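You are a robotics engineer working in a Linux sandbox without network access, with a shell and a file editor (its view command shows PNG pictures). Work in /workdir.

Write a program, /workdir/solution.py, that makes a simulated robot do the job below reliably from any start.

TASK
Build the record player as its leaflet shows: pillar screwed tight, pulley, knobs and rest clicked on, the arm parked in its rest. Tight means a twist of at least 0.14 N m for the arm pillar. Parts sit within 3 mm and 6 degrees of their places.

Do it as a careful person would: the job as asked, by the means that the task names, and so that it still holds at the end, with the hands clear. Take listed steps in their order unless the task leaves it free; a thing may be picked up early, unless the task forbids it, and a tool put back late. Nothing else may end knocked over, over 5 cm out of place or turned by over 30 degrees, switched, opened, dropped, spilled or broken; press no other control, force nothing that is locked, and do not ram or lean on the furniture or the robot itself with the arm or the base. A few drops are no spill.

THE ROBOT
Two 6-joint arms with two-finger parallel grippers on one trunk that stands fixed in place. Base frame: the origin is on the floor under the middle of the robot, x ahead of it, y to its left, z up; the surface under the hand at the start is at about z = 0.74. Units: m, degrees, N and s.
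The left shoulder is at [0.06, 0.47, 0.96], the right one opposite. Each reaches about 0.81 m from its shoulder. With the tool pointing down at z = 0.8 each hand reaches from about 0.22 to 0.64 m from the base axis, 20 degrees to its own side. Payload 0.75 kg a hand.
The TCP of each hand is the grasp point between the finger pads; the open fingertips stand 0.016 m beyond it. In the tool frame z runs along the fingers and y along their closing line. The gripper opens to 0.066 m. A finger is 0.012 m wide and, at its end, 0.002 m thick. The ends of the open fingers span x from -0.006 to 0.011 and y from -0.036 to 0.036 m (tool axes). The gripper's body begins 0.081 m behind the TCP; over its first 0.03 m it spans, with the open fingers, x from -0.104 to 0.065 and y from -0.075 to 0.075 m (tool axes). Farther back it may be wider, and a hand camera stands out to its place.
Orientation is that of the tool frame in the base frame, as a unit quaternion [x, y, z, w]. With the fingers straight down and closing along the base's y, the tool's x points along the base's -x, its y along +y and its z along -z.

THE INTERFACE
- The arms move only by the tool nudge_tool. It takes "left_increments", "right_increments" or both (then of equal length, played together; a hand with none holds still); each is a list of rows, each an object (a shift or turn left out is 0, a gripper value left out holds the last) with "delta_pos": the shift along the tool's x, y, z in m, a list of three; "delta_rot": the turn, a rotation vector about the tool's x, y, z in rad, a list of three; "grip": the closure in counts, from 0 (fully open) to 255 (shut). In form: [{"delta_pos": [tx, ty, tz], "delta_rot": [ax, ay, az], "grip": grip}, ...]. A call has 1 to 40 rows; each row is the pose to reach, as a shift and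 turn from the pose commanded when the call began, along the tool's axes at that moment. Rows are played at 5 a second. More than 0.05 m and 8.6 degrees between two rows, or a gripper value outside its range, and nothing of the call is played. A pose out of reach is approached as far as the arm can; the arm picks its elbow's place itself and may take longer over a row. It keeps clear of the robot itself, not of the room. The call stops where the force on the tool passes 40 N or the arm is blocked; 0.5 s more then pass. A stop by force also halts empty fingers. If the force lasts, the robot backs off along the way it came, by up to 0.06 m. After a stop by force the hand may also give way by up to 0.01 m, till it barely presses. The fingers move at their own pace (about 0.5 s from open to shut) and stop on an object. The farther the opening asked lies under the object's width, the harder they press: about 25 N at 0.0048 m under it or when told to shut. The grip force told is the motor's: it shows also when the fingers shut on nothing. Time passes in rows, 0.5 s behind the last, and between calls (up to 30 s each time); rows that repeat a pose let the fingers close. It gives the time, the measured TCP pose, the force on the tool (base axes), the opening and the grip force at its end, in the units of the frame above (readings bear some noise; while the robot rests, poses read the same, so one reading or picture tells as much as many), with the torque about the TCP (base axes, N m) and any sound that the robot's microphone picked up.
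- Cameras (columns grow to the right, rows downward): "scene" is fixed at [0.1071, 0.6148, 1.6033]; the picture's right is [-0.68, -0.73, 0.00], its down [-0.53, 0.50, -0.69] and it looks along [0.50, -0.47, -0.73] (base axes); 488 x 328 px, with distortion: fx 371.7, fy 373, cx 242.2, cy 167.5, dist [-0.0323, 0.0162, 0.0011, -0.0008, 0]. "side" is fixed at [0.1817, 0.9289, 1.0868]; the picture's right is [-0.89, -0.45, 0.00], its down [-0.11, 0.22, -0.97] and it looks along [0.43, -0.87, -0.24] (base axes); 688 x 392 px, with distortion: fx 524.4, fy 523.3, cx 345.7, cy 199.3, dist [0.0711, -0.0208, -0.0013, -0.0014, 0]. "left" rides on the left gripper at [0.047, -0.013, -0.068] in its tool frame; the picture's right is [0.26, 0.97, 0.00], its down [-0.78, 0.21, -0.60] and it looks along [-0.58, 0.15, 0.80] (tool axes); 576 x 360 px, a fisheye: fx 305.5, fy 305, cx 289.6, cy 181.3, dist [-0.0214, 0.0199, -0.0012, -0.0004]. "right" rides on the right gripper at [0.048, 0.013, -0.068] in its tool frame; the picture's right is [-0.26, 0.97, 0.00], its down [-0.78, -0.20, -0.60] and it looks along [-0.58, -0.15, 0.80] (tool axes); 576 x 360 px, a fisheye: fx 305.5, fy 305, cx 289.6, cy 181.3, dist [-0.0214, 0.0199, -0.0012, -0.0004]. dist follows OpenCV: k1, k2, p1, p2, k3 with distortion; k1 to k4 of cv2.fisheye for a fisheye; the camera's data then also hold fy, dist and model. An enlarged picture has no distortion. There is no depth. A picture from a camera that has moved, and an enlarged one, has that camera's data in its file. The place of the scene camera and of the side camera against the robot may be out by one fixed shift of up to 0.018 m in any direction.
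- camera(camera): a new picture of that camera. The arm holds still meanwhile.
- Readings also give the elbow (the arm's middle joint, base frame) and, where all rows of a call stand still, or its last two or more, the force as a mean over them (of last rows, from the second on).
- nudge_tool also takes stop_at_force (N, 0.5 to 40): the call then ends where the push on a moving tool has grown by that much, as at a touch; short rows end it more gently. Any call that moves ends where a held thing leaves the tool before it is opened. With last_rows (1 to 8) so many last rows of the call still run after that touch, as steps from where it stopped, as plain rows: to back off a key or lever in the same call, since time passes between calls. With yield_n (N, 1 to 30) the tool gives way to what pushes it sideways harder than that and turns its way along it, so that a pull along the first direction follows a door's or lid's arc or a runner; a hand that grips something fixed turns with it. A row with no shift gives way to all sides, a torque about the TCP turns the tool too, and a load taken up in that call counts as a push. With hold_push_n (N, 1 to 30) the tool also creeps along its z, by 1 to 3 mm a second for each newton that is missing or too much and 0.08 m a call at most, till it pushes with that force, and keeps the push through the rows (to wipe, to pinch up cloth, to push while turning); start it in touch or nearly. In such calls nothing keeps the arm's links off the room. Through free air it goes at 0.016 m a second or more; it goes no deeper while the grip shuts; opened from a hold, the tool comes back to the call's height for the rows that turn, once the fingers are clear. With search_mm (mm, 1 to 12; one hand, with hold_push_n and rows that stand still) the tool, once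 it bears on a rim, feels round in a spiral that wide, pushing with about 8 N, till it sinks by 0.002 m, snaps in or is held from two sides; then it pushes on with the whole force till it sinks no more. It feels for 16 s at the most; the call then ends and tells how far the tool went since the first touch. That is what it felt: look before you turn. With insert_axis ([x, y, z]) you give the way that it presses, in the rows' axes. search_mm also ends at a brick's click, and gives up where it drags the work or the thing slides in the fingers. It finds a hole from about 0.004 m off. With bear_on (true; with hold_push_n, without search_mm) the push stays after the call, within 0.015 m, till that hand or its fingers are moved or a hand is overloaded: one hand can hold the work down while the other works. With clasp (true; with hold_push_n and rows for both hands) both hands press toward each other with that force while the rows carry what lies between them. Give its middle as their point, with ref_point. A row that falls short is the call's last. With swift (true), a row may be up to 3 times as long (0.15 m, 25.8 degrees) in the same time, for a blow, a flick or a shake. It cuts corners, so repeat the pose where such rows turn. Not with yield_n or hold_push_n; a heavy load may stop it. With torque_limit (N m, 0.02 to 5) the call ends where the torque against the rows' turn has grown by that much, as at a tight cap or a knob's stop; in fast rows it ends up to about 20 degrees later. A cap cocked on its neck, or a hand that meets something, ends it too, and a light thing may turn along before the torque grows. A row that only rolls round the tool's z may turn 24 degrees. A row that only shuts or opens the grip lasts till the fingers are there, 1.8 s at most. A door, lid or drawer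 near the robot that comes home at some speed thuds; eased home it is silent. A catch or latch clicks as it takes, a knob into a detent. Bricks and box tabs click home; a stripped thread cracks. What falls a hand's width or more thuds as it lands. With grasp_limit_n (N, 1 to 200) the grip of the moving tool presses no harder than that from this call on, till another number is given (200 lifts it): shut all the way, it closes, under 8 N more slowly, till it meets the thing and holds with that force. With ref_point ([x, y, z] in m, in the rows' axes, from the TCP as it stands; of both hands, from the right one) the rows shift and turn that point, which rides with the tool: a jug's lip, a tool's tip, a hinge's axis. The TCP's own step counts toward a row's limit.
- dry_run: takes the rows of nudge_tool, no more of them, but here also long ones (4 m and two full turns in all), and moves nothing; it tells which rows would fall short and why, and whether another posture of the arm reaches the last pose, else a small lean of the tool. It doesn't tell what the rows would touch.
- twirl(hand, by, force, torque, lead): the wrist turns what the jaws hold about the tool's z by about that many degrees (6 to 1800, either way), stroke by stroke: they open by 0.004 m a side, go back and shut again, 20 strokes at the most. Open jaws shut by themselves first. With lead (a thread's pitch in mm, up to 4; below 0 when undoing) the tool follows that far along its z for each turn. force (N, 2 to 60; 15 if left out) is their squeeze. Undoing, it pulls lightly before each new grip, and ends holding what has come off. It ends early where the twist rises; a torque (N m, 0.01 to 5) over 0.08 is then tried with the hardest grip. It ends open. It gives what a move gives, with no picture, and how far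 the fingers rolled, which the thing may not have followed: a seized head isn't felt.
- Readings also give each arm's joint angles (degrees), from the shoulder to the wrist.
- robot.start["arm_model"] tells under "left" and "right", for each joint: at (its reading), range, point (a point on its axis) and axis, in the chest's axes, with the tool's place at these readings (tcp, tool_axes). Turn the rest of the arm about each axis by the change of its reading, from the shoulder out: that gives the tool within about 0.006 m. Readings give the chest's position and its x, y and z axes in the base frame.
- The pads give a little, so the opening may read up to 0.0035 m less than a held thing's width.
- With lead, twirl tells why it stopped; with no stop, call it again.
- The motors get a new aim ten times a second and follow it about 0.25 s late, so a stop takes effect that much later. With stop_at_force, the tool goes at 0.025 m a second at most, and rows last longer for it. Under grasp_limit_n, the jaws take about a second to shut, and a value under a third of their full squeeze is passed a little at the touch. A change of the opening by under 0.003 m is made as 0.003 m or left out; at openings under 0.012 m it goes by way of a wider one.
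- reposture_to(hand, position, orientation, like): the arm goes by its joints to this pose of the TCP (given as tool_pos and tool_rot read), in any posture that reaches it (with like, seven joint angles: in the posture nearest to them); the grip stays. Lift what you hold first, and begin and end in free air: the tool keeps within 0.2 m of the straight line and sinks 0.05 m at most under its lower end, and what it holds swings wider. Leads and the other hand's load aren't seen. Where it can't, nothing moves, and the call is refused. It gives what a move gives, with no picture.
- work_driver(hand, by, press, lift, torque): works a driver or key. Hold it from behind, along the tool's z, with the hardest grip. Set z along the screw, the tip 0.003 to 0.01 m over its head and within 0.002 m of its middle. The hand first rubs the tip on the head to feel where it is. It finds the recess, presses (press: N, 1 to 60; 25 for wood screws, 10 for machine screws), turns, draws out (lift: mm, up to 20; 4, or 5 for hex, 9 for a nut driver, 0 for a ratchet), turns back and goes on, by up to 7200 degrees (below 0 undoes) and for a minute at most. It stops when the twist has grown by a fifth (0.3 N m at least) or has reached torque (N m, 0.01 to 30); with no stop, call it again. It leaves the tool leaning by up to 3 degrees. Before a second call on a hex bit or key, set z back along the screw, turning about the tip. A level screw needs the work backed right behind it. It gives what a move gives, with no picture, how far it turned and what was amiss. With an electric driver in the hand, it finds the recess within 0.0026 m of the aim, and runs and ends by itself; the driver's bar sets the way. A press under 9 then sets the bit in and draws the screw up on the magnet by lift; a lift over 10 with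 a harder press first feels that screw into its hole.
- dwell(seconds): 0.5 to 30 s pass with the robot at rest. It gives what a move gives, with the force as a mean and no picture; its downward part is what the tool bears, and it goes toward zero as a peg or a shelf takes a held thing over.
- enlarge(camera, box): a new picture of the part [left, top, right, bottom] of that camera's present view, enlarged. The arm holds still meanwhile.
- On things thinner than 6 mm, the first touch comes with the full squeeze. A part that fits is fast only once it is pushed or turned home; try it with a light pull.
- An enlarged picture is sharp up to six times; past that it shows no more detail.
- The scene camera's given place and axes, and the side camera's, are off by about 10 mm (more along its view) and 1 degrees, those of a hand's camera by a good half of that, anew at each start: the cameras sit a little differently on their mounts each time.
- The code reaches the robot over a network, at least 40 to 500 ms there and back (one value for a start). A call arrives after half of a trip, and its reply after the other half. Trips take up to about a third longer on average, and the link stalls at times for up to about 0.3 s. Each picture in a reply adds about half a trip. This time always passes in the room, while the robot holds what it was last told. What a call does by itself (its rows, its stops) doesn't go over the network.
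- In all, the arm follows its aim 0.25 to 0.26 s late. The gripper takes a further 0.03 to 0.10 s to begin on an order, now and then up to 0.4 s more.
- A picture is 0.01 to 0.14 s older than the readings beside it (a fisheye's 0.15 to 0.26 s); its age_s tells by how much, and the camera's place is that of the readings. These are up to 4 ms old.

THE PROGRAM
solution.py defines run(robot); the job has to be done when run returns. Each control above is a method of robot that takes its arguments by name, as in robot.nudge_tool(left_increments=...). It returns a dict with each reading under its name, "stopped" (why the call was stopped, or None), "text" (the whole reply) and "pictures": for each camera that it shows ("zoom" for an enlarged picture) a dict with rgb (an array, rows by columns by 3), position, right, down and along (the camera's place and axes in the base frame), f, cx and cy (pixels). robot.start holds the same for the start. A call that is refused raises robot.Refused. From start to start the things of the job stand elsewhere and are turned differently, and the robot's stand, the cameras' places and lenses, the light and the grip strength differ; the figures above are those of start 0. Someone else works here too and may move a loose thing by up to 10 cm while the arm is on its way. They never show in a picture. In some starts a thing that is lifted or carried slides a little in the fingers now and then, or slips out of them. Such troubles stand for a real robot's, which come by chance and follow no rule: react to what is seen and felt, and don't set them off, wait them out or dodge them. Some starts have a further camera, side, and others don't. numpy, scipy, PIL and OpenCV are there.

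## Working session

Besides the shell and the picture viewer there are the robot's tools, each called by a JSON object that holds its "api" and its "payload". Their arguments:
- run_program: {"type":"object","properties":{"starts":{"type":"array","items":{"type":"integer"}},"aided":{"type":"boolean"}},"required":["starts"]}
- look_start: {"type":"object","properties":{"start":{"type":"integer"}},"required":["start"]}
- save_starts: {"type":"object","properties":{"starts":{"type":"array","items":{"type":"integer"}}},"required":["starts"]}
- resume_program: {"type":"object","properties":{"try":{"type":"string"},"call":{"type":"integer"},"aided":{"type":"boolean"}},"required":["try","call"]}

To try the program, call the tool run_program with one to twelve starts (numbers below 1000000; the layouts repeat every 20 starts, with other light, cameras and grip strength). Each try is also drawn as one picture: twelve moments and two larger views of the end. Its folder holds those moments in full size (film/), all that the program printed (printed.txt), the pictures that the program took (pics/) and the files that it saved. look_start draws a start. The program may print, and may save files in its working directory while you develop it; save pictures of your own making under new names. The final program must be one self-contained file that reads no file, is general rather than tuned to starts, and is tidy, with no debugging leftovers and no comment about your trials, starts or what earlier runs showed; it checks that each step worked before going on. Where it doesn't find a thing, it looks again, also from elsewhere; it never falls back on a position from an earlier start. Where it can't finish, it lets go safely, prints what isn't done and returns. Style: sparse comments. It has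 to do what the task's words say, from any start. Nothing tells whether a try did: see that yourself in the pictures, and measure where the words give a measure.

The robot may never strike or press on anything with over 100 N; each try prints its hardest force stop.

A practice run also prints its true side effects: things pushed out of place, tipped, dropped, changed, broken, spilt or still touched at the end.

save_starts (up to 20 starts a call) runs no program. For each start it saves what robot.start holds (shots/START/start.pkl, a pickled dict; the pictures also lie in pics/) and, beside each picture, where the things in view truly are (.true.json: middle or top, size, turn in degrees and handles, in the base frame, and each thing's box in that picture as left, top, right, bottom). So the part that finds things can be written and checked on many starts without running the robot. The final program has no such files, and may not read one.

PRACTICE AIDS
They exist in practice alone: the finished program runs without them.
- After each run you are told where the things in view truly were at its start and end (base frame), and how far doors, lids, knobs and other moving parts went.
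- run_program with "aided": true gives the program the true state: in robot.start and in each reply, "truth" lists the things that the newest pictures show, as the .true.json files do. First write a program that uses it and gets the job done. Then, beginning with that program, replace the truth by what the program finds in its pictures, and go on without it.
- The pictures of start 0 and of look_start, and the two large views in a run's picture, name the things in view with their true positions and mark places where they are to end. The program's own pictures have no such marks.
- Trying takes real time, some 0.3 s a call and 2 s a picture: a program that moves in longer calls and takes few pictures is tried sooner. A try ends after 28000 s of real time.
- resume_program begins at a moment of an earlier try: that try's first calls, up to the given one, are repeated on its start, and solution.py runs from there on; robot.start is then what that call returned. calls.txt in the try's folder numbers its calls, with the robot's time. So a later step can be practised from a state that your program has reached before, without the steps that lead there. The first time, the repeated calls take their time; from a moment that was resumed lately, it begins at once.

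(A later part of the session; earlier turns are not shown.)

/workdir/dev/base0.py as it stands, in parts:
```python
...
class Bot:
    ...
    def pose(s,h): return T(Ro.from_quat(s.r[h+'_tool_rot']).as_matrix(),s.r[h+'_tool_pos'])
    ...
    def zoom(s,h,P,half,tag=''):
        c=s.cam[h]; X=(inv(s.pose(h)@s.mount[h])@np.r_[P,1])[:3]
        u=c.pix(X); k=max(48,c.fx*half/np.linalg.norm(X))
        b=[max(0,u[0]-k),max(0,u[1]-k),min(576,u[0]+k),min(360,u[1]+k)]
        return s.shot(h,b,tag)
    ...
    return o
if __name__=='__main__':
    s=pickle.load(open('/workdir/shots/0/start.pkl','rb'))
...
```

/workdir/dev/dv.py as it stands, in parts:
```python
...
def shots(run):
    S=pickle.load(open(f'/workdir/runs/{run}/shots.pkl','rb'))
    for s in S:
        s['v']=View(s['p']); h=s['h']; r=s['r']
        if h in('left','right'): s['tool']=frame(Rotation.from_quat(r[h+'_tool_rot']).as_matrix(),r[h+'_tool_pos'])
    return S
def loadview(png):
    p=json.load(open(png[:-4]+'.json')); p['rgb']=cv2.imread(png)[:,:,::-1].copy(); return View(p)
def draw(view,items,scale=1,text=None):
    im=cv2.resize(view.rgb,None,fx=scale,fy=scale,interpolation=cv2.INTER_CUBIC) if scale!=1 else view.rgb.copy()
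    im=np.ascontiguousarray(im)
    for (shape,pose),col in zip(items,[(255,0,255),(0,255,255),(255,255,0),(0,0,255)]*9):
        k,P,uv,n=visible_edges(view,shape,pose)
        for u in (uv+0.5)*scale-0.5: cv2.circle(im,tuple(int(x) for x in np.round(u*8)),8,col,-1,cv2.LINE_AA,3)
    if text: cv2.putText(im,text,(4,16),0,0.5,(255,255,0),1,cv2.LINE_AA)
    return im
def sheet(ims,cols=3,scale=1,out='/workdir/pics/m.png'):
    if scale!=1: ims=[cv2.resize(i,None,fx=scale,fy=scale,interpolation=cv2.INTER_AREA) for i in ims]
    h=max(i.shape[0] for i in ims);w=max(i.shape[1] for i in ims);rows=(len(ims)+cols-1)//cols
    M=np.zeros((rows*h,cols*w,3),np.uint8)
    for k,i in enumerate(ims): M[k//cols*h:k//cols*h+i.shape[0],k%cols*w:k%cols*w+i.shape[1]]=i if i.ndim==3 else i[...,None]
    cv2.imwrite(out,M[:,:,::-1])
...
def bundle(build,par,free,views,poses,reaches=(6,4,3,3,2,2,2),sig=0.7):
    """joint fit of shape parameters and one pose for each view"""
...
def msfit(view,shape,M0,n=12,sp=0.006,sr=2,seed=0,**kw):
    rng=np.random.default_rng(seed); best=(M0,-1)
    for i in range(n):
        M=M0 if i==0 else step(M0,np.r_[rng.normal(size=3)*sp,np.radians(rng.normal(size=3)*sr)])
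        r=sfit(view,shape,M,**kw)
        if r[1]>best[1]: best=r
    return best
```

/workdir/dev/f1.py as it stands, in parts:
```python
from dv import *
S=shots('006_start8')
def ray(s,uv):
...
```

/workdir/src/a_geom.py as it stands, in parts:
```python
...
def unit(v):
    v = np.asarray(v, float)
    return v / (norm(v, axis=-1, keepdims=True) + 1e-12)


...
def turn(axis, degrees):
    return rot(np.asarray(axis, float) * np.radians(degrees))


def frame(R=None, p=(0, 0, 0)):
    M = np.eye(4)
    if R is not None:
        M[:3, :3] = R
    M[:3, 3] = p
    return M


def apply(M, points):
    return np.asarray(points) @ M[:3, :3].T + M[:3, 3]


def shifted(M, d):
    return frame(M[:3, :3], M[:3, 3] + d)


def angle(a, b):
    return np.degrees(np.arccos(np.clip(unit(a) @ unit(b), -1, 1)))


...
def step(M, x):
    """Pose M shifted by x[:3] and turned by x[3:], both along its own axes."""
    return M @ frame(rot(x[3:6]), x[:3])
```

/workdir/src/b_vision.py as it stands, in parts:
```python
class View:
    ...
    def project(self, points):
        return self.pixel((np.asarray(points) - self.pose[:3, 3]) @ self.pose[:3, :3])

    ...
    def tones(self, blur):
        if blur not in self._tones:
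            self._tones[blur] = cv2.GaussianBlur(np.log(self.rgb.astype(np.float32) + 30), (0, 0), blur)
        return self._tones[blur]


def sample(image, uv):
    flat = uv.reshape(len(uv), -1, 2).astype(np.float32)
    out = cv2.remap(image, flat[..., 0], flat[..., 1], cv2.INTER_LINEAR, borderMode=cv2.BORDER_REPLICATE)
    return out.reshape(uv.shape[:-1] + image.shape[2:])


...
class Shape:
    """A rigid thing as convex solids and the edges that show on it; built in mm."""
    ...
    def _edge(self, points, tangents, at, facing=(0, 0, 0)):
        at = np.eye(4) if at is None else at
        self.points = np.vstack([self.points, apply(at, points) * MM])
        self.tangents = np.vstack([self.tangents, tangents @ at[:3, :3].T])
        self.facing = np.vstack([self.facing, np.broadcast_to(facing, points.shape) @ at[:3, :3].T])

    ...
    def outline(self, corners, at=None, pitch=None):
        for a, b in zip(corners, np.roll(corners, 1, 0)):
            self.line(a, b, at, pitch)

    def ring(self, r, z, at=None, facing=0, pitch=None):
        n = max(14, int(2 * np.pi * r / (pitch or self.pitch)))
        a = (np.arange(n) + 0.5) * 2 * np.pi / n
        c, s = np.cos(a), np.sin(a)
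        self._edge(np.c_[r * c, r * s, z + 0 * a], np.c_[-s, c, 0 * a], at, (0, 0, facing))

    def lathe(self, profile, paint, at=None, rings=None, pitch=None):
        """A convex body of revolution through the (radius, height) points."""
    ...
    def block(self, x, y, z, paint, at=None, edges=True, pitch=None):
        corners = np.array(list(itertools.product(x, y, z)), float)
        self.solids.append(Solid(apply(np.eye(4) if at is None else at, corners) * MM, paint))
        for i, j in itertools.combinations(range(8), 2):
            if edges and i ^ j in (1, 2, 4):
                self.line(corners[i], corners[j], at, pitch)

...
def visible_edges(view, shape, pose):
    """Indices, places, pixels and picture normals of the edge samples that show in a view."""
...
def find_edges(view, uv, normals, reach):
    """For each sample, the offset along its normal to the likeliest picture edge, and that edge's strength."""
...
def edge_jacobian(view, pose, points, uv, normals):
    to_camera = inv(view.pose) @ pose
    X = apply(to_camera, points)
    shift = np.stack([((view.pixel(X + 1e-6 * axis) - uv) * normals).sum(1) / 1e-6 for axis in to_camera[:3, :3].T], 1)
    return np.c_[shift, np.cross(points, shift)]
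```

```bash
cd /workdir/dev; cat > f2.py <<'E'
from dv import *
from scipy.optimize import least_squares
S=shots('006_start8')
FP=dict(xa=10,za=15,xb=0.8,zb=14.5,y0=0.1,ky=0.11,ka=0.3,kb=0.22,yo=1.2,ko=0.33,kao=0.3,wx=3.5,wz=-3,wa=0.3,wb=0.22)
def fing(p,w):
    s=Shape(1.0)
    for sg in (1,-1):
        def P(x,dy,z): return np.array([x,sg*(w/2+dy),z])
        yi=lambda z:p['y0']+p['ky']*(15-z)
        A=P(p['xa'],yi(p['za']),p['za']);B=P(p['xb'],yi(p['zb']),p['zb'])
        A2=P(p['xa']+p['ka']*40,yi(p['za']-40),p['za']-40);B2=P(p['xb']-p['kb']*50,yi(p['zb']-50),p['zb']-50)
        O=P(p['xa'],p['yo'],p['za']);O2=P(p['xa']+p['kao']*36,p['yo']+p['ko']*36,p['za']-36)
        W=P(p['wx'],yi(p['wz']),p['wz']);W1=P(p['wx']+p['wa']*24,yi(p['wz']-24),p['wz']-24);W2=P(p['wx']-p['wb']*30,yi(p['wz']-30),p['wz']-30)
        for a,b,n in ((A,B,8),(A,A2,30),(B,B2,30),(O,O2,30),(W,W1,14),(W,W2,14)):
            t=(np.arange(n)[:,None]+0.5)/n; s._edge(a+t*(b-a),np.tile(unit(b-a),(n,1)),None)
    return s
def mk(s):
    v=s['v']; v.pose=inv(s['tool'])@v.told; v.w=s['r'][s['h']+'_width']*1000; return v
G=[[mk(S[i]) for i in (0,2,4)],[mk(S[i]) for i in (10,12,14)]]
X=[np.array([-4,-2.2,3.5,0,0,0])*MM,np.array([4.5,2.6,-5,0,0,0])*MM]
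def fit(G,X,par,free,reaches):
  for reach in reaches:
    rows=[]
    for g,x in zip(G,X):
        M=step(np.eye(4),x); part=[]
        for v in g:
            sh=fing(par,v.w); k,P,uv,n=visible_edges(v,sh,M); d,w=find_edges(v,uv,n,reach); J=edge_jacobian(v,M,P,uv,n)
            Js=np.stack([(J[:,:3]*(fing({**par,f:par[f]+1e-4},v.w).points[k]-P)).sum(1)/1e-4 for f in free],1) if free else np.zeros((len(k),0))
            part.append((J,Js,d,w))
        rows.append([np.concatenate(a) for a in zip(*part)])
    def res(z):
        y=z[6*len(G):]; o=[y/[0.03 if f[0]=='k' or f in('wa','wb') else 1.5 for f in free]]
        for i,(J,Js,d,w) in enumerate(rows):
            dx=z[6*i:6*i+6]; r=(d-J@dx-Js@y)/(0.35*reach); o.append(np.sqrt(w)*r/np.sqrt(1+r*r))
            x=X[i]+dx; cam=G[i][0].pose[:3,3]
            o.append(np.r_[(x[:3]+np.cross(x[3:],cam))/0.004,x[3:]/0.01])
        return np.concatenate(o)
    z=least_squares(res,np.zeros(6*len(G)+len(free)),x_scale='jac').x
    X=[x+z[6*i:6*i+6] for i,x in enumerate(X)]
    for f,dy in zip(free,z[6*len(G):]): par[f]+=dy
  return X,par
if __name__=='__main__':
    X,par=fit(G,X,dict(FP),list(FP),(25,20,14,10,8,6,4,3,2,2))
    print({k:round(v,3) for k,v in par.items()},[x*1000 for x in X])
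    pickle.dump((X,par),open('f2.pkl','wb'))
    def br(im): return (255*(im/255.)**0.5).astype(np.uint8)
    sheet([br(draw(v,[(fing(par,v.w),step(np.eye(4),x))])) for g,x in zip(G,X) for v in g])
E
python3 f2.py
```

```text
{'xa': np.float64(10.511), 'za': np.float64(13.75), 'xb': np.float64(-0.784), 'zb': np.float64(13.801), 'y0': np.float64(-0.221), 'ky': np.float64(0.099), 'ka': np.float64(0.344), 'kb': np.float64(0.117), 'yo': np.float64(1.968), 'ko': np.float64(0.423), 'kao': np.float64(0.204), 'wx': np.float64(4.282), 'wz': np.float64(-3.382), 'wa': np.float64(0.195), 'wb': np.float64(0.163)} [array([-4.467, -2.232,  4.695,  3.28 , -3.784,  7.555]), array([ 4.265,  2.397, -4.242, -7.643,  3.97 , -3.871])]
```

View /workdir/pics/m.png

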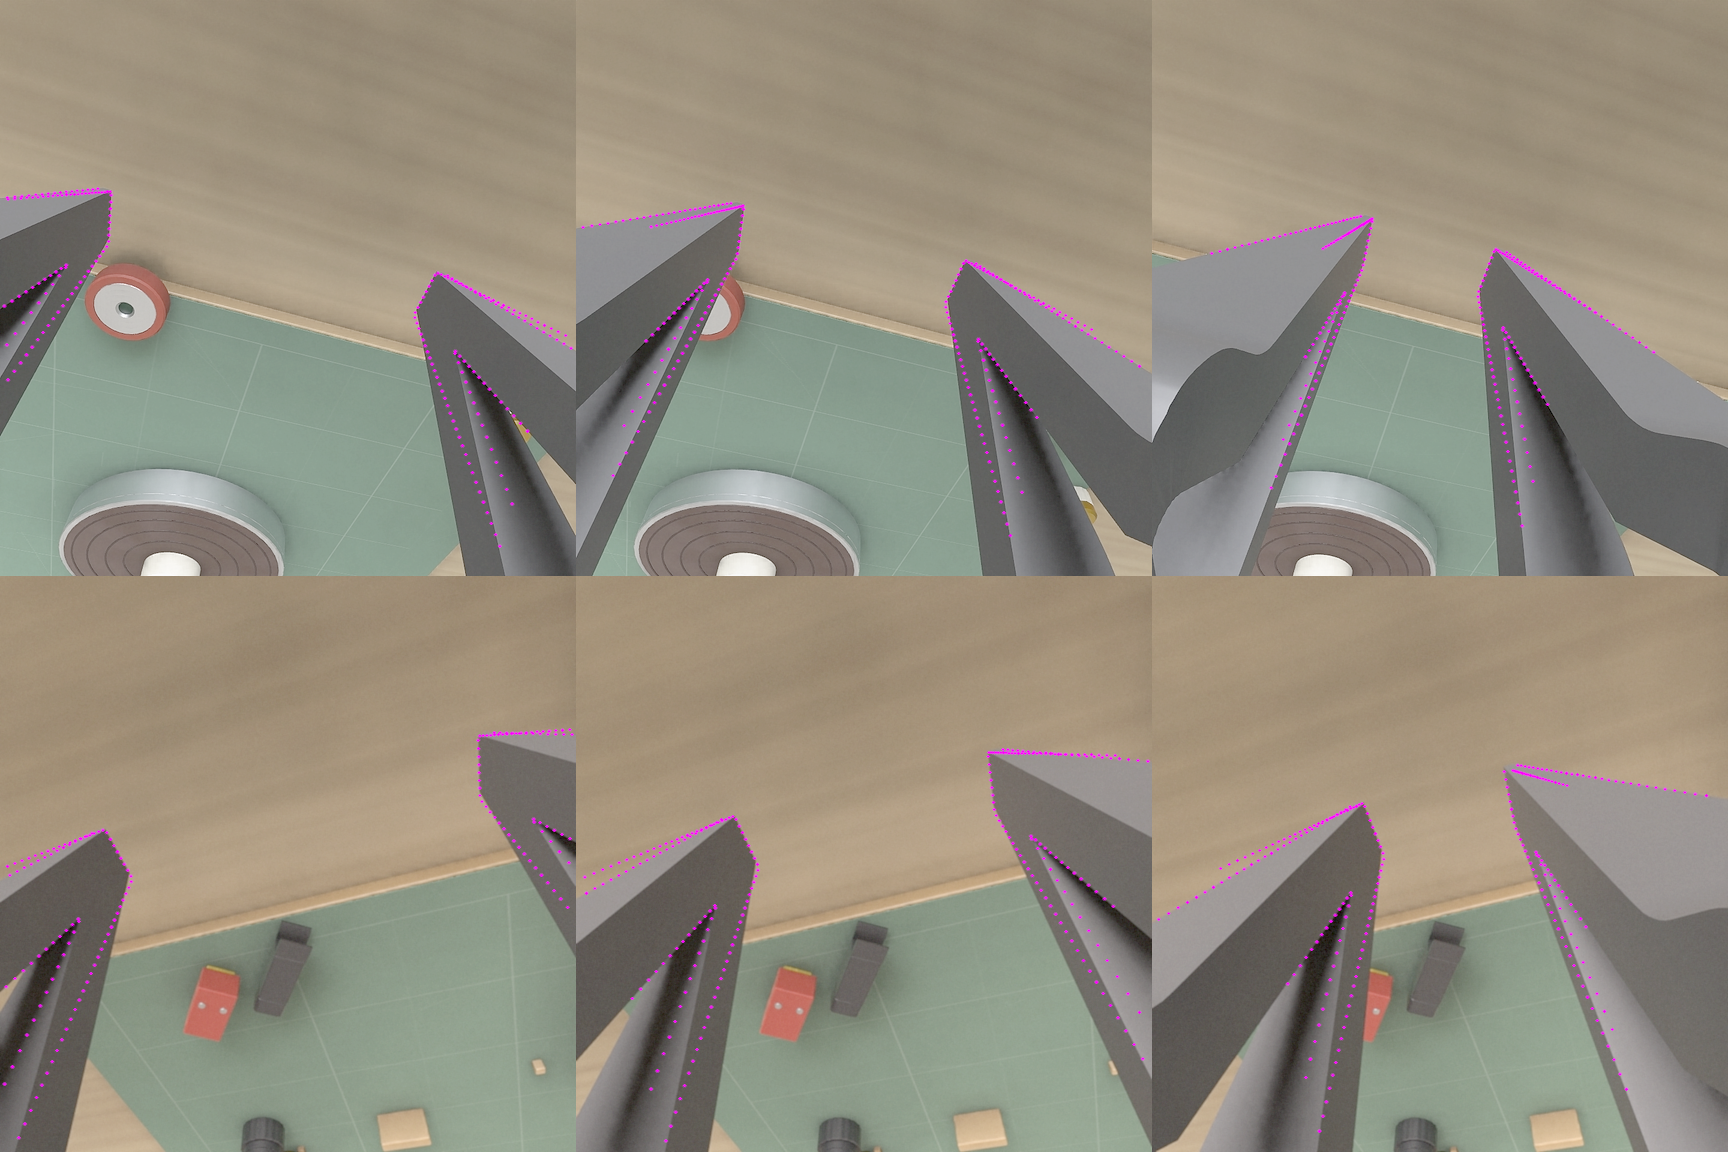

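```bash
cd /workdir/dev; sed -i 's/^FP=.*/FP=dict(xa=10.3,za=14.2,xb=0.8,zb=13.7,y0=0.0,ky=0.11,ka=0.2,kb=0.25,yo=1.8,ko=0.42,kao=0.2,wx=4.0,wz=-3.4,wa=0.2,wb=0.25)/; s/^X=.*/X=[np.array([-4.4,-2.2,4.5,0,0,0])*MM,np.array([4.3,2.5,-4.2,0,0,0])*MM]/; s/(25,20,14,10,8,6,4,3,2,2)/(14,14,10,10,8,8,6,4,3,2,2)/; s/round(v,3)/round(float(v),3)/; s/for g,x in zip(G,X) for v in g\])/for g,x in zip(G,X) for v in g],scale=0.7)/' f2.py; python3 f2.py
```

```text
{'xa': 10.692, 'za': 14.665, 'xb': 0.669, 'zb': 14.78, 'y0': -0.067, 'ky': 0.094, 'ka': 0.184, 'kb': 0.357, 'yo': 1.71, 'ko': 0.419, 'kao': 0.193, 'wx': 4.691, 'wz': -4.981, 'wa': 0.189, 'wb': 0.256} [array([ -4.475,  -2.243,   3.926,   1.639, -15.381,   6.94 ]), array([ 4.249,  2.361, -5.042, -7.087, -7.158, -5.   ])]
```

View /workdir/pics/m.png

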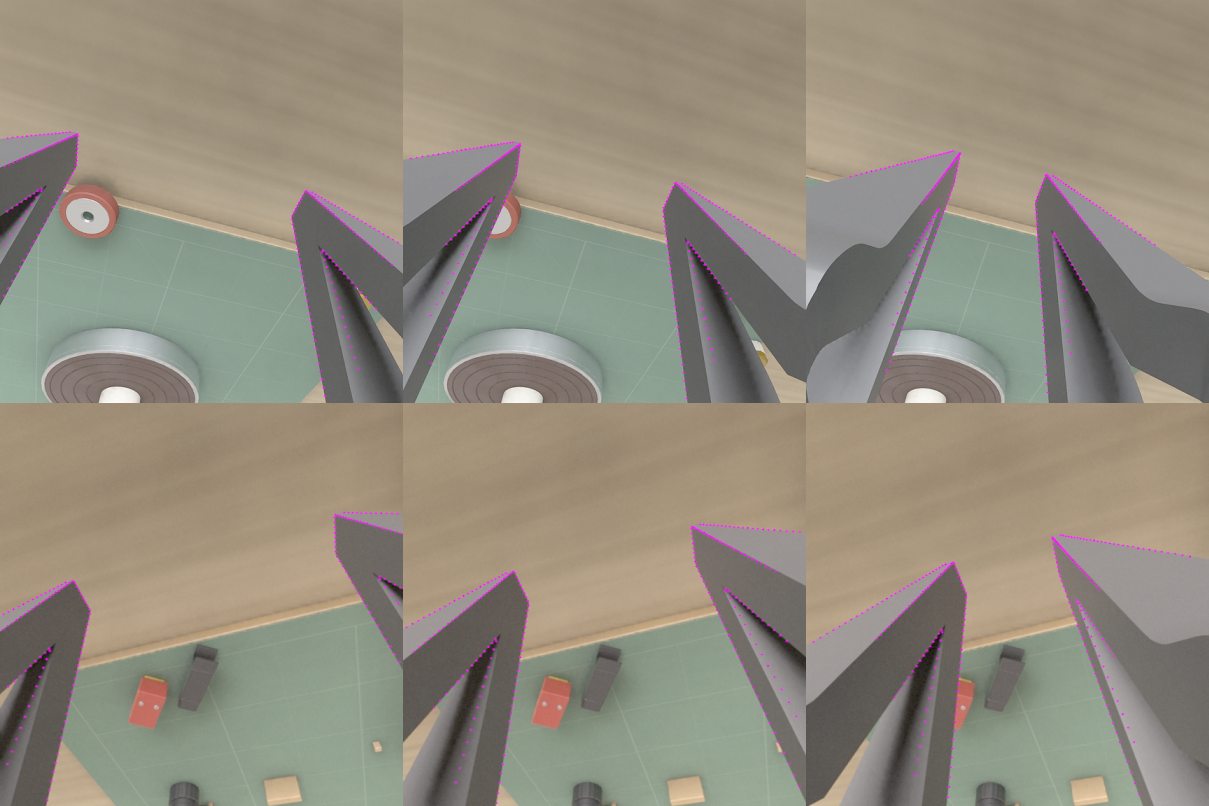

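```bash
cd /workdir/dev; python3 - <<'E'
from dv import *
def br(im): return (255*(im/255.)**0.6).astype(np.uint8)
S=shots('005_start7')
ims=[br(draw(s['v'],[],1,'7:'+str(i))) for i,s in enumerate(S) if i<10]
ims+=[br(draw(loadview(f),[],1,'2:'+f[-12:-9])) for f in sorted(glob.glob('../runs/004_start2/pics/*zoom.png'))[:6]]
sheet(ims,cols=4,scale=0.8)
E
```

```text
(no output)
```

View /workdir/pics/m.png

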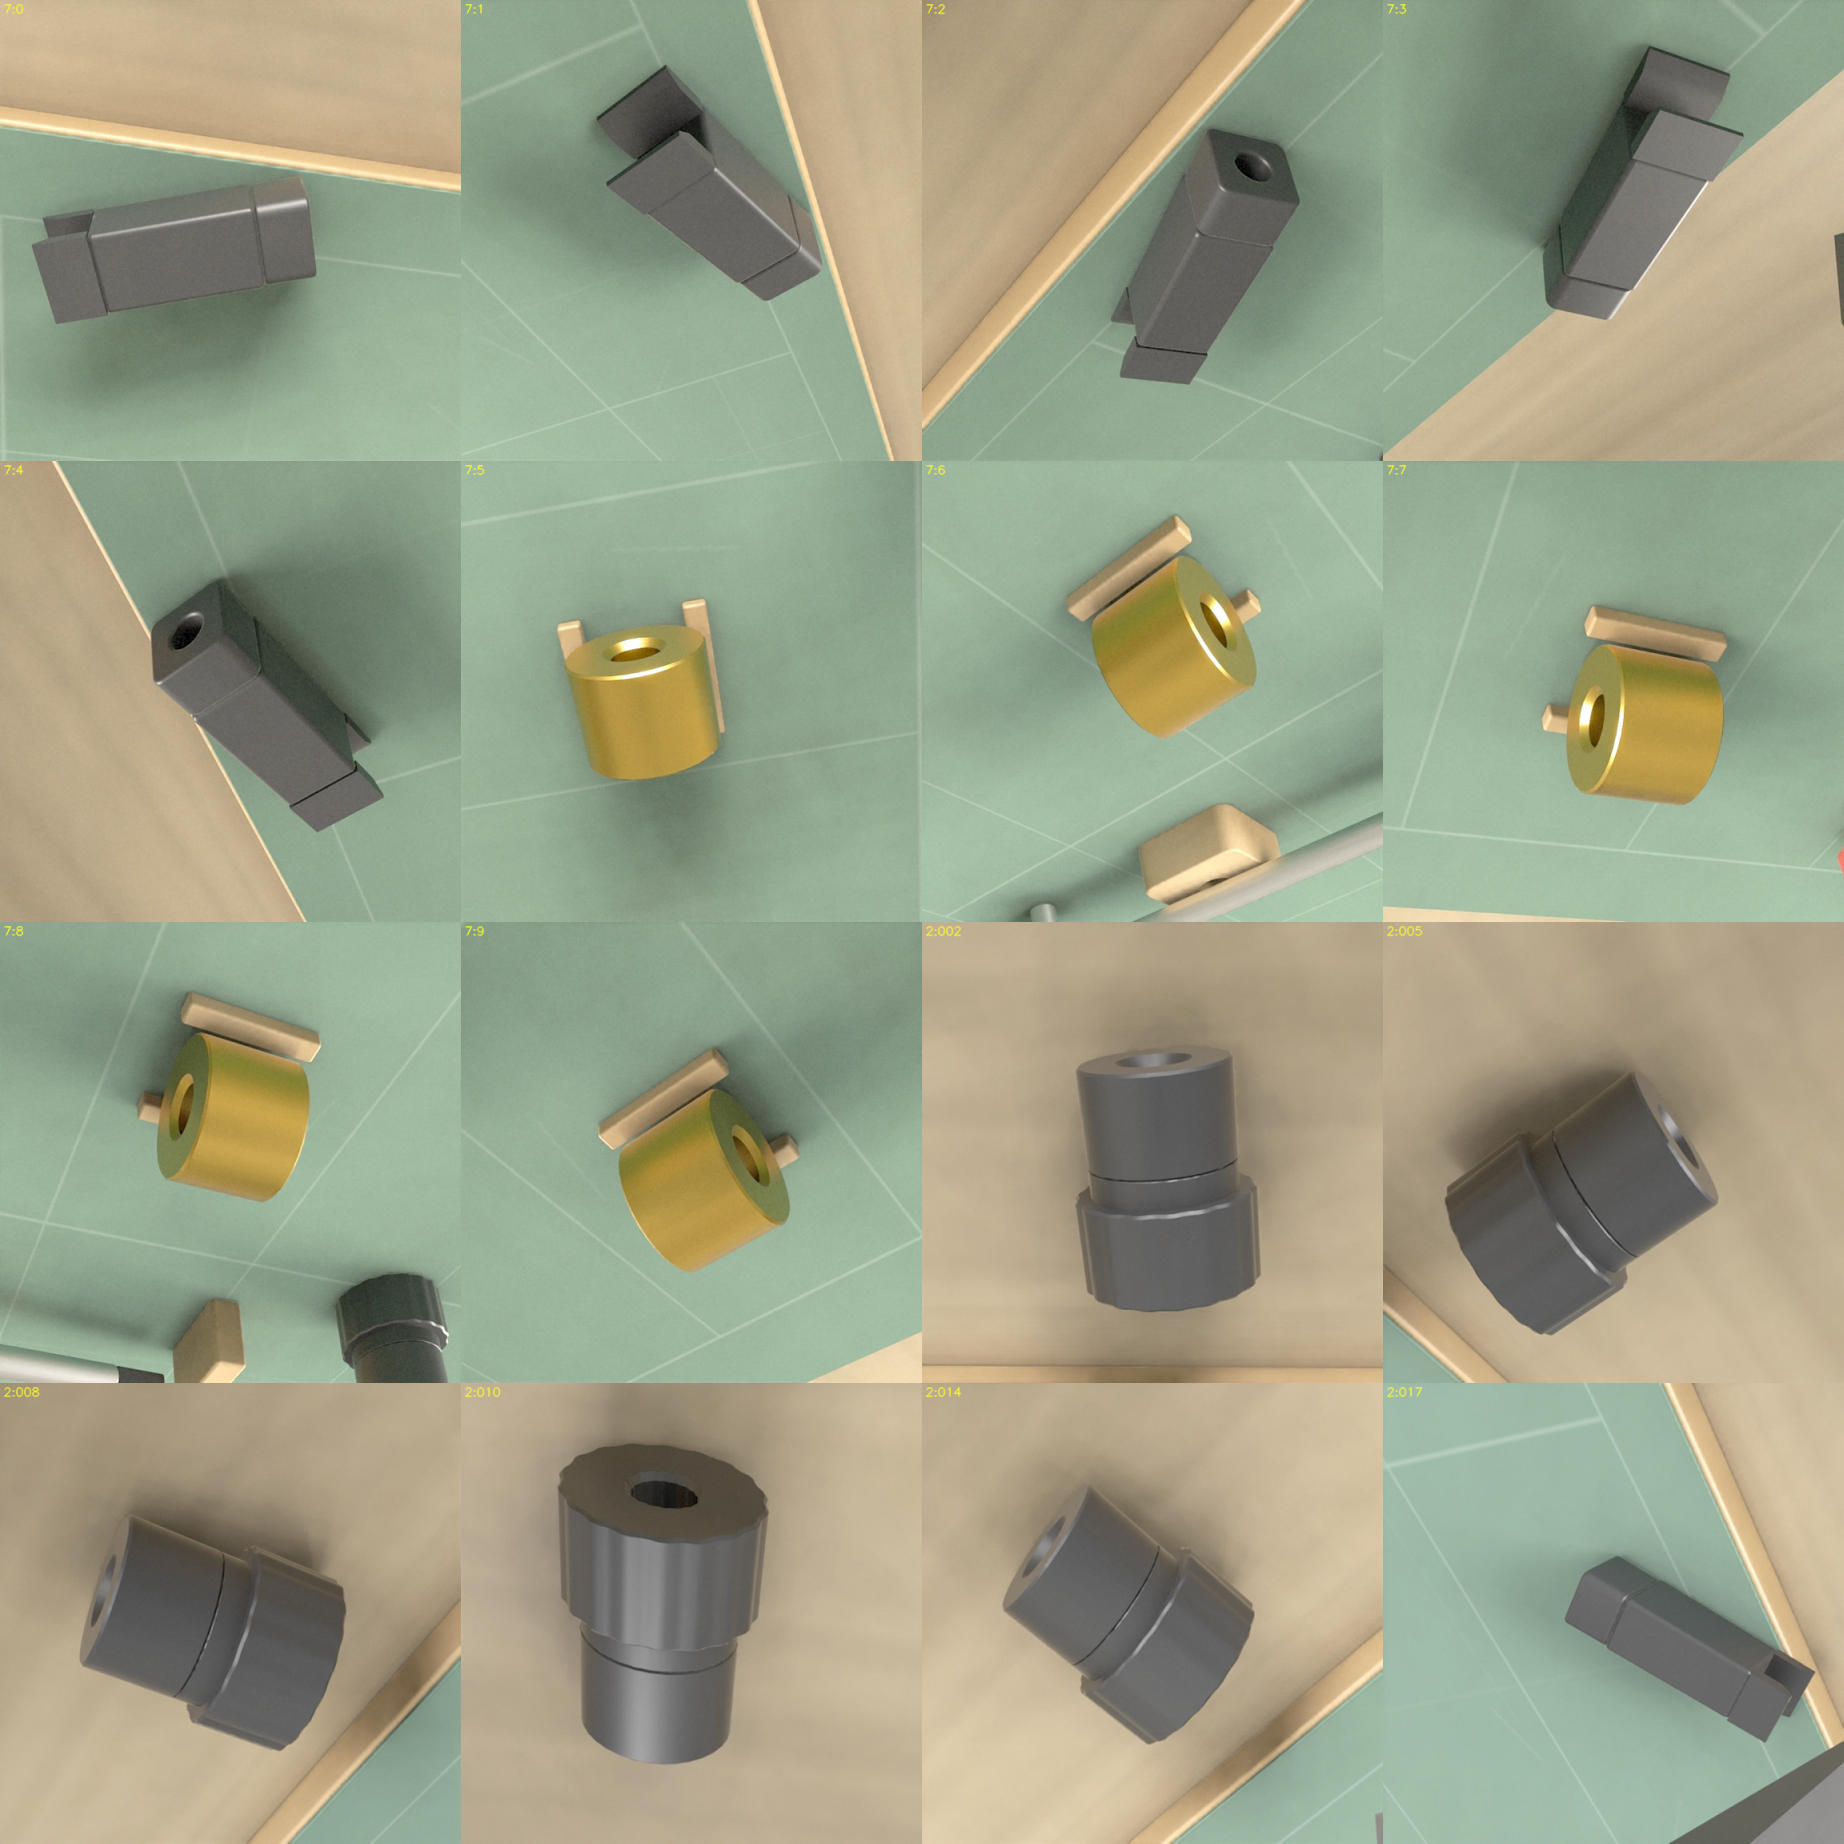

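```bash
cd /workdir/dev; python3 - <<'E'
from dv import *
def br(im): return (255*(im/255.)**0.7).astype(np.uint8)
ims=[]
for r,idx in (('005_start16',(0,1,2,4,6,8,11,13)),('005_start18',(0,1,3,12)),('005_start11',(1,3,6,9))):
    S=shots(r); ims+=[br(draw(S[i]['v'],[],1,r[-2:]+':'+str(i))) for i in idx]
sheet(ims,cols=4,scale=0.8)
E
```

```text
(no output)
```

View /workdir/pics/m.png

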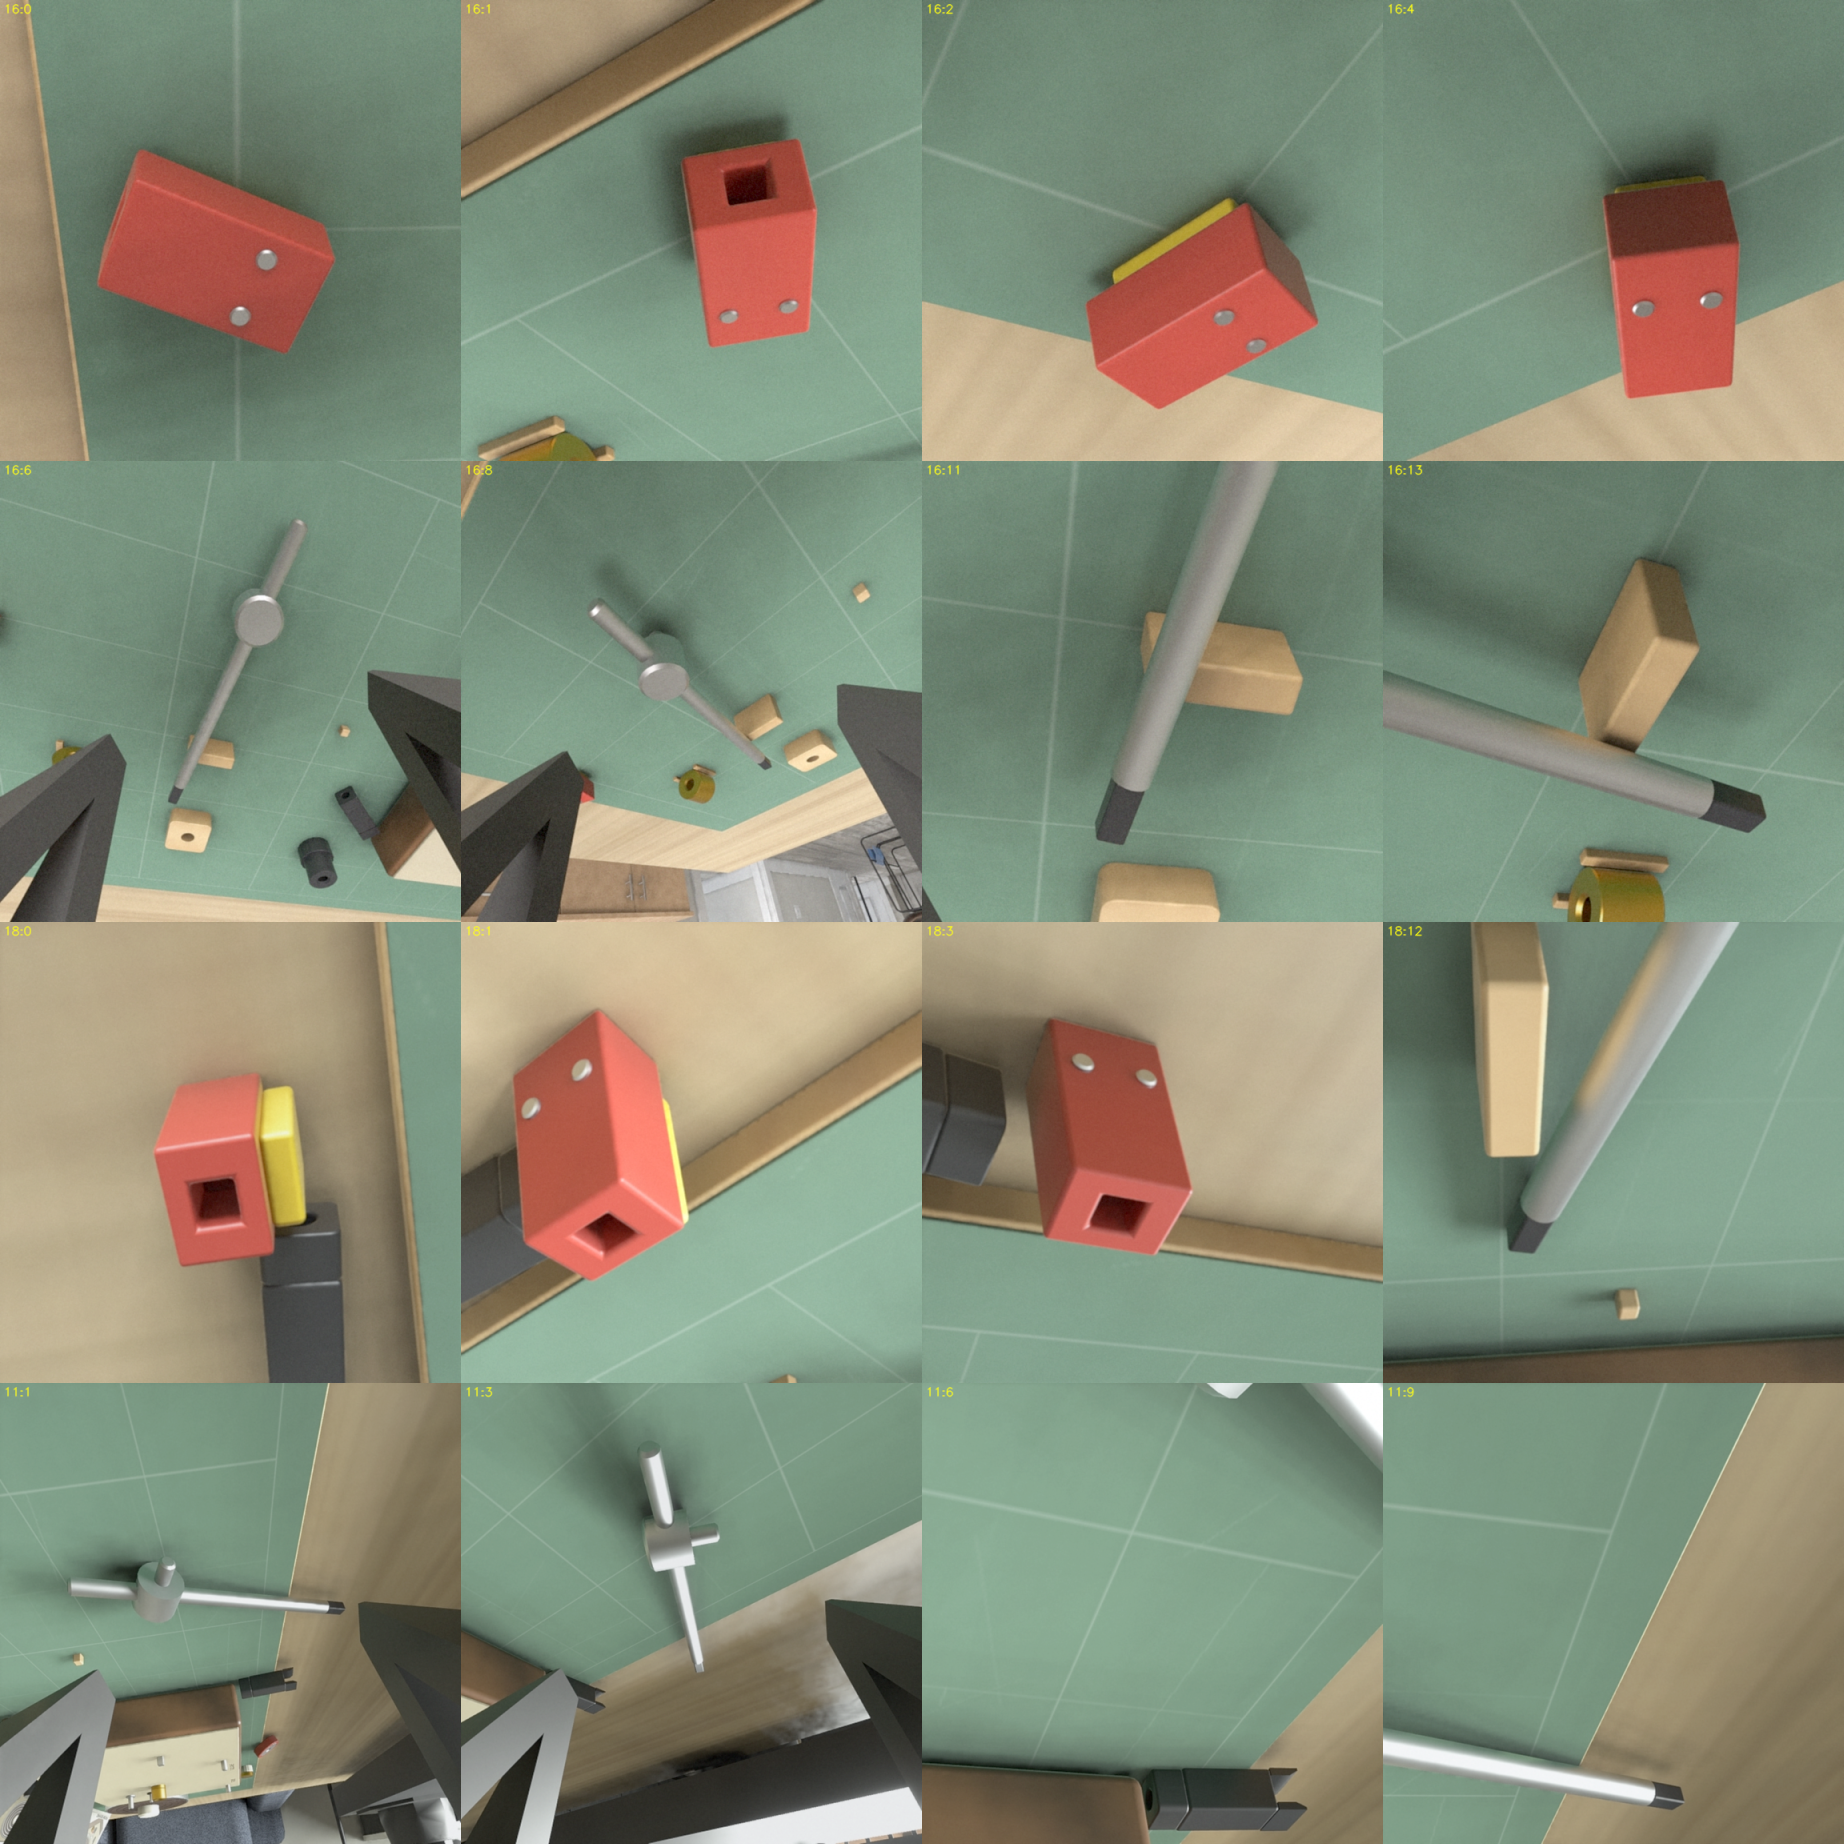

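```bash
cd /workdir; cat >> src/b_vision.py <<'E'


def scan(view, shape, pose, shifts, blur):
    """How well the shape's edges lie on the picture's, for each of many shifts of its pose."""
    _, points, _, n = visible_edges(view, shape, pose)
    if len(points) < 8:
        return np.zeros(len(shifts))
    every = max(1, len(points) // 90)
    points, n = points[::every], n[::every]
    found = sample(view.grain(blur), view.project(apply(pose, points)[None] + shifts[:, None]), cv2.BORDER_CONSTANT)
    return (found * np.c_[n[:, 0] ** 2 - n[:, 1] ** 2, 2 * n[:, 0] * n[:, 1]]).sum(2).mean(1)


def grid(reach, pitch, axes=(EX, EY)):
    ticks = np.arange(-round(reach / pitch), round(reach / pitch) + 1) * pitch
    return np.array(list(itertools.product(ticks, repeat=len(axes)))) @ np.array(axes)
E
python3 - <<'E'
s=open('/workdir/src/b_vision.py').read()
s=s.replace('''def sample(image, uv):
    flat = uv.reshape(len(uv), -1, 2).astype(np.float32)
    out = cv2.remap(image, flat[..., 0], flat[..., 1], cv2.INTER_LINEAR, borderMode=cv2.BORDER_REPLICATE)''','''    def grain(self, blur):
        """The direction of the edges near each pixel, as a vector at twice their angle."""
        if ("grain", blur) not in self._tones:
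            gy, gx = np.gradient(self.tones(1.0), axis=(0, 1))
            xx, yy, xy = (gx * gx).sum(2), (gy * gy).sum(2), (gx * gy).sum(2)
            field = np.dstack([xx - yy, 2 * xy]) / (xx + yy + 0.04 ** 2)[..., None]
            self._tones["grain", blur] = cv2.GaussianBlur(field, (0, 0), blur) * np.hypot(1, blur / 1.6)
        return self._tones["grain", blur]


def sample(image, uv, border=cv2.BORDER_REPLICATE):
    flat = uv.reshape(len(uv), -1, 2).astype(np.float32)
    out = cv2.remap(image, flat[..., 0], flat[..., 1], cv2.INTER_LINEAR, borderMode=border)''').replace("return self._tones[blur]\n\n\n    def grain","return self._tones[blur]\n\n    def grain")
open('/workdir/src/b_vision.py','w').write(s)
E
cd dev; cat > pm.py <<'E'
from dv import *
AY=frame(turn(EX,-90))   # lathe z -> +y
def pulley(p):
    s=Shape(0.8); r,h,c=p['r'],p['h'],p['c']
    s.lathe([(r-c,0),(r,c),(r,h-c),(r-c,h)],'brass',rings=(1,2,3))
    for z,f in((0,-1),(h,1)): s.ring(p['hr'],z,facing=f)
    return s
def idler(p):
    s=Shape(1); r,h,c=p['r'],p['h'],p['c']
    s.lathe([(r-c,p['t']),(r,p['t']+c),(r,h-p['t']-c),(r-c,h-p['t'])],'red',rings=(1,2)); s.lathe([(p['q'],0),(p['q'],h)],'steel')
    for z,f in((0,-1),(h,1)): s.ring(p['hr'],z,facing=f)
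    return s
def knob(p):
    s=Shape(1)
    s.lathe([(p['r'],0),(p['r'],p['m'])],'white'); s.lathe([(p['q'],p['m']),(p['q'],p['n']),(p['t'],p['h'])],'brass',rings=(1,2)); s.ring(p['hr'],0,facing=-1)
    return s
def platter(p):
    s=Shape(3)
    s.lathe([(p['r'],0),(p['r'],p['a'])],'steel'); s.lathe([(p['q'],p['a']),(p['q'],p['b'])],'brown',rings=(1,)); s.lathe([(p['k'],p['b']),(p['k'],p['n']),(p['t'],p['h'])],'white',pitch=1.5)
    return s
def pillar(p):
    s=Shape(1)
    s.lathe([(p['r'],0),(p['r'],p['m'])],'black'); s.lathe([(p['q'],p['m']),(p['q'],p['g']),(p['q'],p['h'])],'black',rings=(1,2)); s.ring(p['hr'],0,facing=-1); s.ring(p['tr'],p['h'],facing=1)
    return s
def rest(p):
    s=Shape(1); w=p['w'];v=p['v']
    s.block((-w,w),(-w,w),(0,p['a']),'black'); s.block((-w,w),(-w,w),(p['a'],p['b']),'black')
    for g in (1,-1): s.block((g*p['i'],g*p['o']),(-v,v),(p['b'],p['h']),'black')
    s.ring(p['hr'],0,facing=-1)
    return s
def weight(p):
    s=Shape(1); r,h,c=p['r'],p['h'],p['c']
    s.lathe([(r-c,0),(r,c),(r,h-c),(r-c,h)],'brass',rings=(1,2))
    for z,f in((0,-1),(h,1)): s.ring(p['hr'],z,facing=f)
    return s
def head(p):
    s=Shape(1); w=p['w']; k=p['k']
    s.block((-w,w),(-p['l'],0),(-p['d'],p['u']),'red'); s.block((-p['cw'],p['cw']),(-p['c1'],-p['c0']),(-p['cd'],-p['d']),'yellow')
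    s.outline([(-k,0,-k),(k,0,-k),(k,0,k),(-k,0,k)])
    for g in(1,-1): s.ring(p['sr'],p['u']+0.4,frame(None,(g*p['sx'],-p['sy'],0)),facing=1)
    return s
def arm(p):
    s=Shape(1.5); c=p['c']; t=p['t']
    s.lathe([(p['r'],0),(p['r'],p['h']-c),(p['r']-c,p['h'])],'steel'); s.lathe([(p['pr']-1,-p['pl']),(p['pr'],1-p['pl']),(p['pr'],0)],'steel',rings=(0,2))
    at=shifted(AY,[0,0,p['z']])
    s.lathe([(p['tr'],-p['f']),(p['tr'],-11)],'steel',at,rings=(0,)); s.lathe([(p['sr'],11),(p['sr'],p['b']-1),(p['sr']-1,p['b'])],'steel',at,rings=(1,2))
    s.block((-t,t),(-p['e'],-p['f']),(p['z']-t,p['z']+t),'black',pitch=1)
    return s
PAR=dict(pulley=dict(r=7,h=14,c=0.5,hr=3.1),idler=dict(r=17.75,h=11,c=1,t=0.5,q=13.3,hr=4.2),knob=dict(r=11,m=11,q=10.5,n=15.5,t=9,h=17,hr=4),
 platter=dict(r=75.5,a=20,q=72,b=23,k=17,n=38,t=15,h=40),pillar=dict(r=13.3,m=13,q=11,g=17,h=32,hr=5,tr=5),rest=dict(w=7,v=7,a=9,b=37,i=6,o=7,h=46,hr=3.5),
 weight=dict(r=11.5,h=18,c=0.5,hr=5),head=dict(w=9,l=32,d=7,u=7,cw=7,c0=6,c1=29,cd=12,k=3.6,sr=1.5,sx=5,sy=24),
 arm=dict(r=11,h=18,c=1,pr=3.8,pl=13,z=9,tr=4,sr=4,f=105,e=113,b=46,t=2.8))
def truepose(layout,name,shape,near=None,R0=None):
    T=[t for f in glob.glob(f'/workdir/shots/{layout}/pics/*.true.json') for t in json.load(open(f))['things'] if t['name']==name]
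    return T[0] if near is None else min(T,key=lambda t:norm(np.array(t['centre'][:2])-near))
def centred(shape,R,c):
    P=shape.corners; return frame(R,np.array(c)-R@((P.min(0)+P.max(0))/2))
def locate(v,shape,Ms):
    best=(None,-9)
    for M in Ms:
        d=norm(M[:3,3]-v.pose[:3,3]); px=d/v.focal[0]
        for dz in (0.9,0.95,1,1.05,1.1):
            N=shifted(M,(M[:3,3]-v.pose[:3,3])*(dz-1))
            g=grid(0.028,max(6*px,0.0008),v.pose[:3,:2].T); sc=scan(v,shape,N,g,6)
            if sc.max()>best[1]: best=(shifted(N,g[sc.argmax()]),sc.max())
    return msfit(v,shape,best[0],n=4,sp=0.001,sr=3,reaches=(14,10,8,6,4,3,2),sig=(0.01,0.06))
JOBS=dict(pulley=('004_start6',6,'motor pulley',(29,30)),idler=('004_start6',6,'idler wheel',(31,)),knob=('004_start6',6,'control knob',(32,33,34)),platter=('004_start6',6,'turntable platter',(27,28)),
 rest=('005_start7',7,'arm rest',range(5)),weight=('005_start7',7,'balance weight',range(5,10)),head=('005_start16',16,'pickup head',range(6)),arm=('005_start16',16,'tone arm',range(6,11)),pillar=('004_start2',2,'arm pillar',range(5)))
FIX=dict(pulley='h',idler='r',knob='r',platter='r',rest='h',weight='h',head='l',arm='e',pillar='h')
if __name__=='__main__':
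    ims=[]; out={}
    for n in sys.argv[1:]:
        run,lay,name,idx=JOBS[n]; build=globals()[n]; sh=build(PAR[n])
        V=[loadview(f) for f in sorted(glob.glob('../runs/004_start2/pics/*zoom.png'))] if n=='pillar' else [s['v'] for s in shots(run)]
        V=[V[i] for i in idx]; t=truepose(lay,name,sh,np.array([0.59,0.565]) if n=='knob' else None)
        Rs=[turn(EZ,t['yaw'])]
        if t['tilt']>45: Rs=[turn(EZ,t['yaw']+a)@turn(EY,t['tilt']) for a in (0,90,180,270)]
        elif n in('head','arm'): Rs+=[turn(EZ,t['yaw']+180)]
        r=[locate(v,sh,[centred(sh,R,t['centre']) for R in Rs]) for v in V]; print(n,[round(x[1],2) for x in r])
        par,P=bundle(build,PAR[n],[k for k in PAR[n] if k!=FIX[n]],V,[x[0] for x in r],reaches=(10,8,6,6,4,4,3,3,2),sig=0.5)
        pickle.dump((par,P),open(f'pm_{n}.pkl','wb'))
        ims+=[draw(v,[(build(par),M)]) for v,M in zip(V,P)]
    sheet([(255*(i/255.)**0.7).astype(np.uint8) for i in ims],cols=4,scale=0.7)
E
time python3 pm.py pulley idler knob platter weight head
```

```text
pulley [0.77, 0.7]
r=6.92(0.03) c=0.41(0.01) hr=3.02(0.02)
idler [0.69]
h=11.06(0.11) c=0.71(0.35) t=0.21(0.35) q=13.42(0.01) hr=4.21(0.02)
knob [0.52, 0.47, 0.54]
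m=10.02(0.04) q=10.95(0.01) n=14.92(0.05) t=9.44(0.01) h=16.46(0.05) hr=4.00(0.50)
platter [0.48, 0.42]
a=21.19(0.09) q=72.01(0.03) b=22.08(0.09) k=19.10(0.02) n=36.92(0.11) t=16.02(0.04) h=40.13(0.11)
weight [0.77, 0.69, 0.72, 0.74, 0.73]
r=12.20(0.02) c=-0.01(0.02) hr=5.62(0.02)
head [0.63, 0.65, 0.67, 0.57, 0.68, 0.72]
w=8.87(0.01) d=7.15(0.05) u=6.34(0.05) cw=7.52(0.04) c0=5.36(0.06) c1=29.18(0.04) cd=11.58(0.07) k=3.18(0.03) sr=1.51(0.02) sx=4.98(0.02) sy=22.57(0.03)
real	0m13.257s
user	0m12.781s
sys	0m1.168s
```

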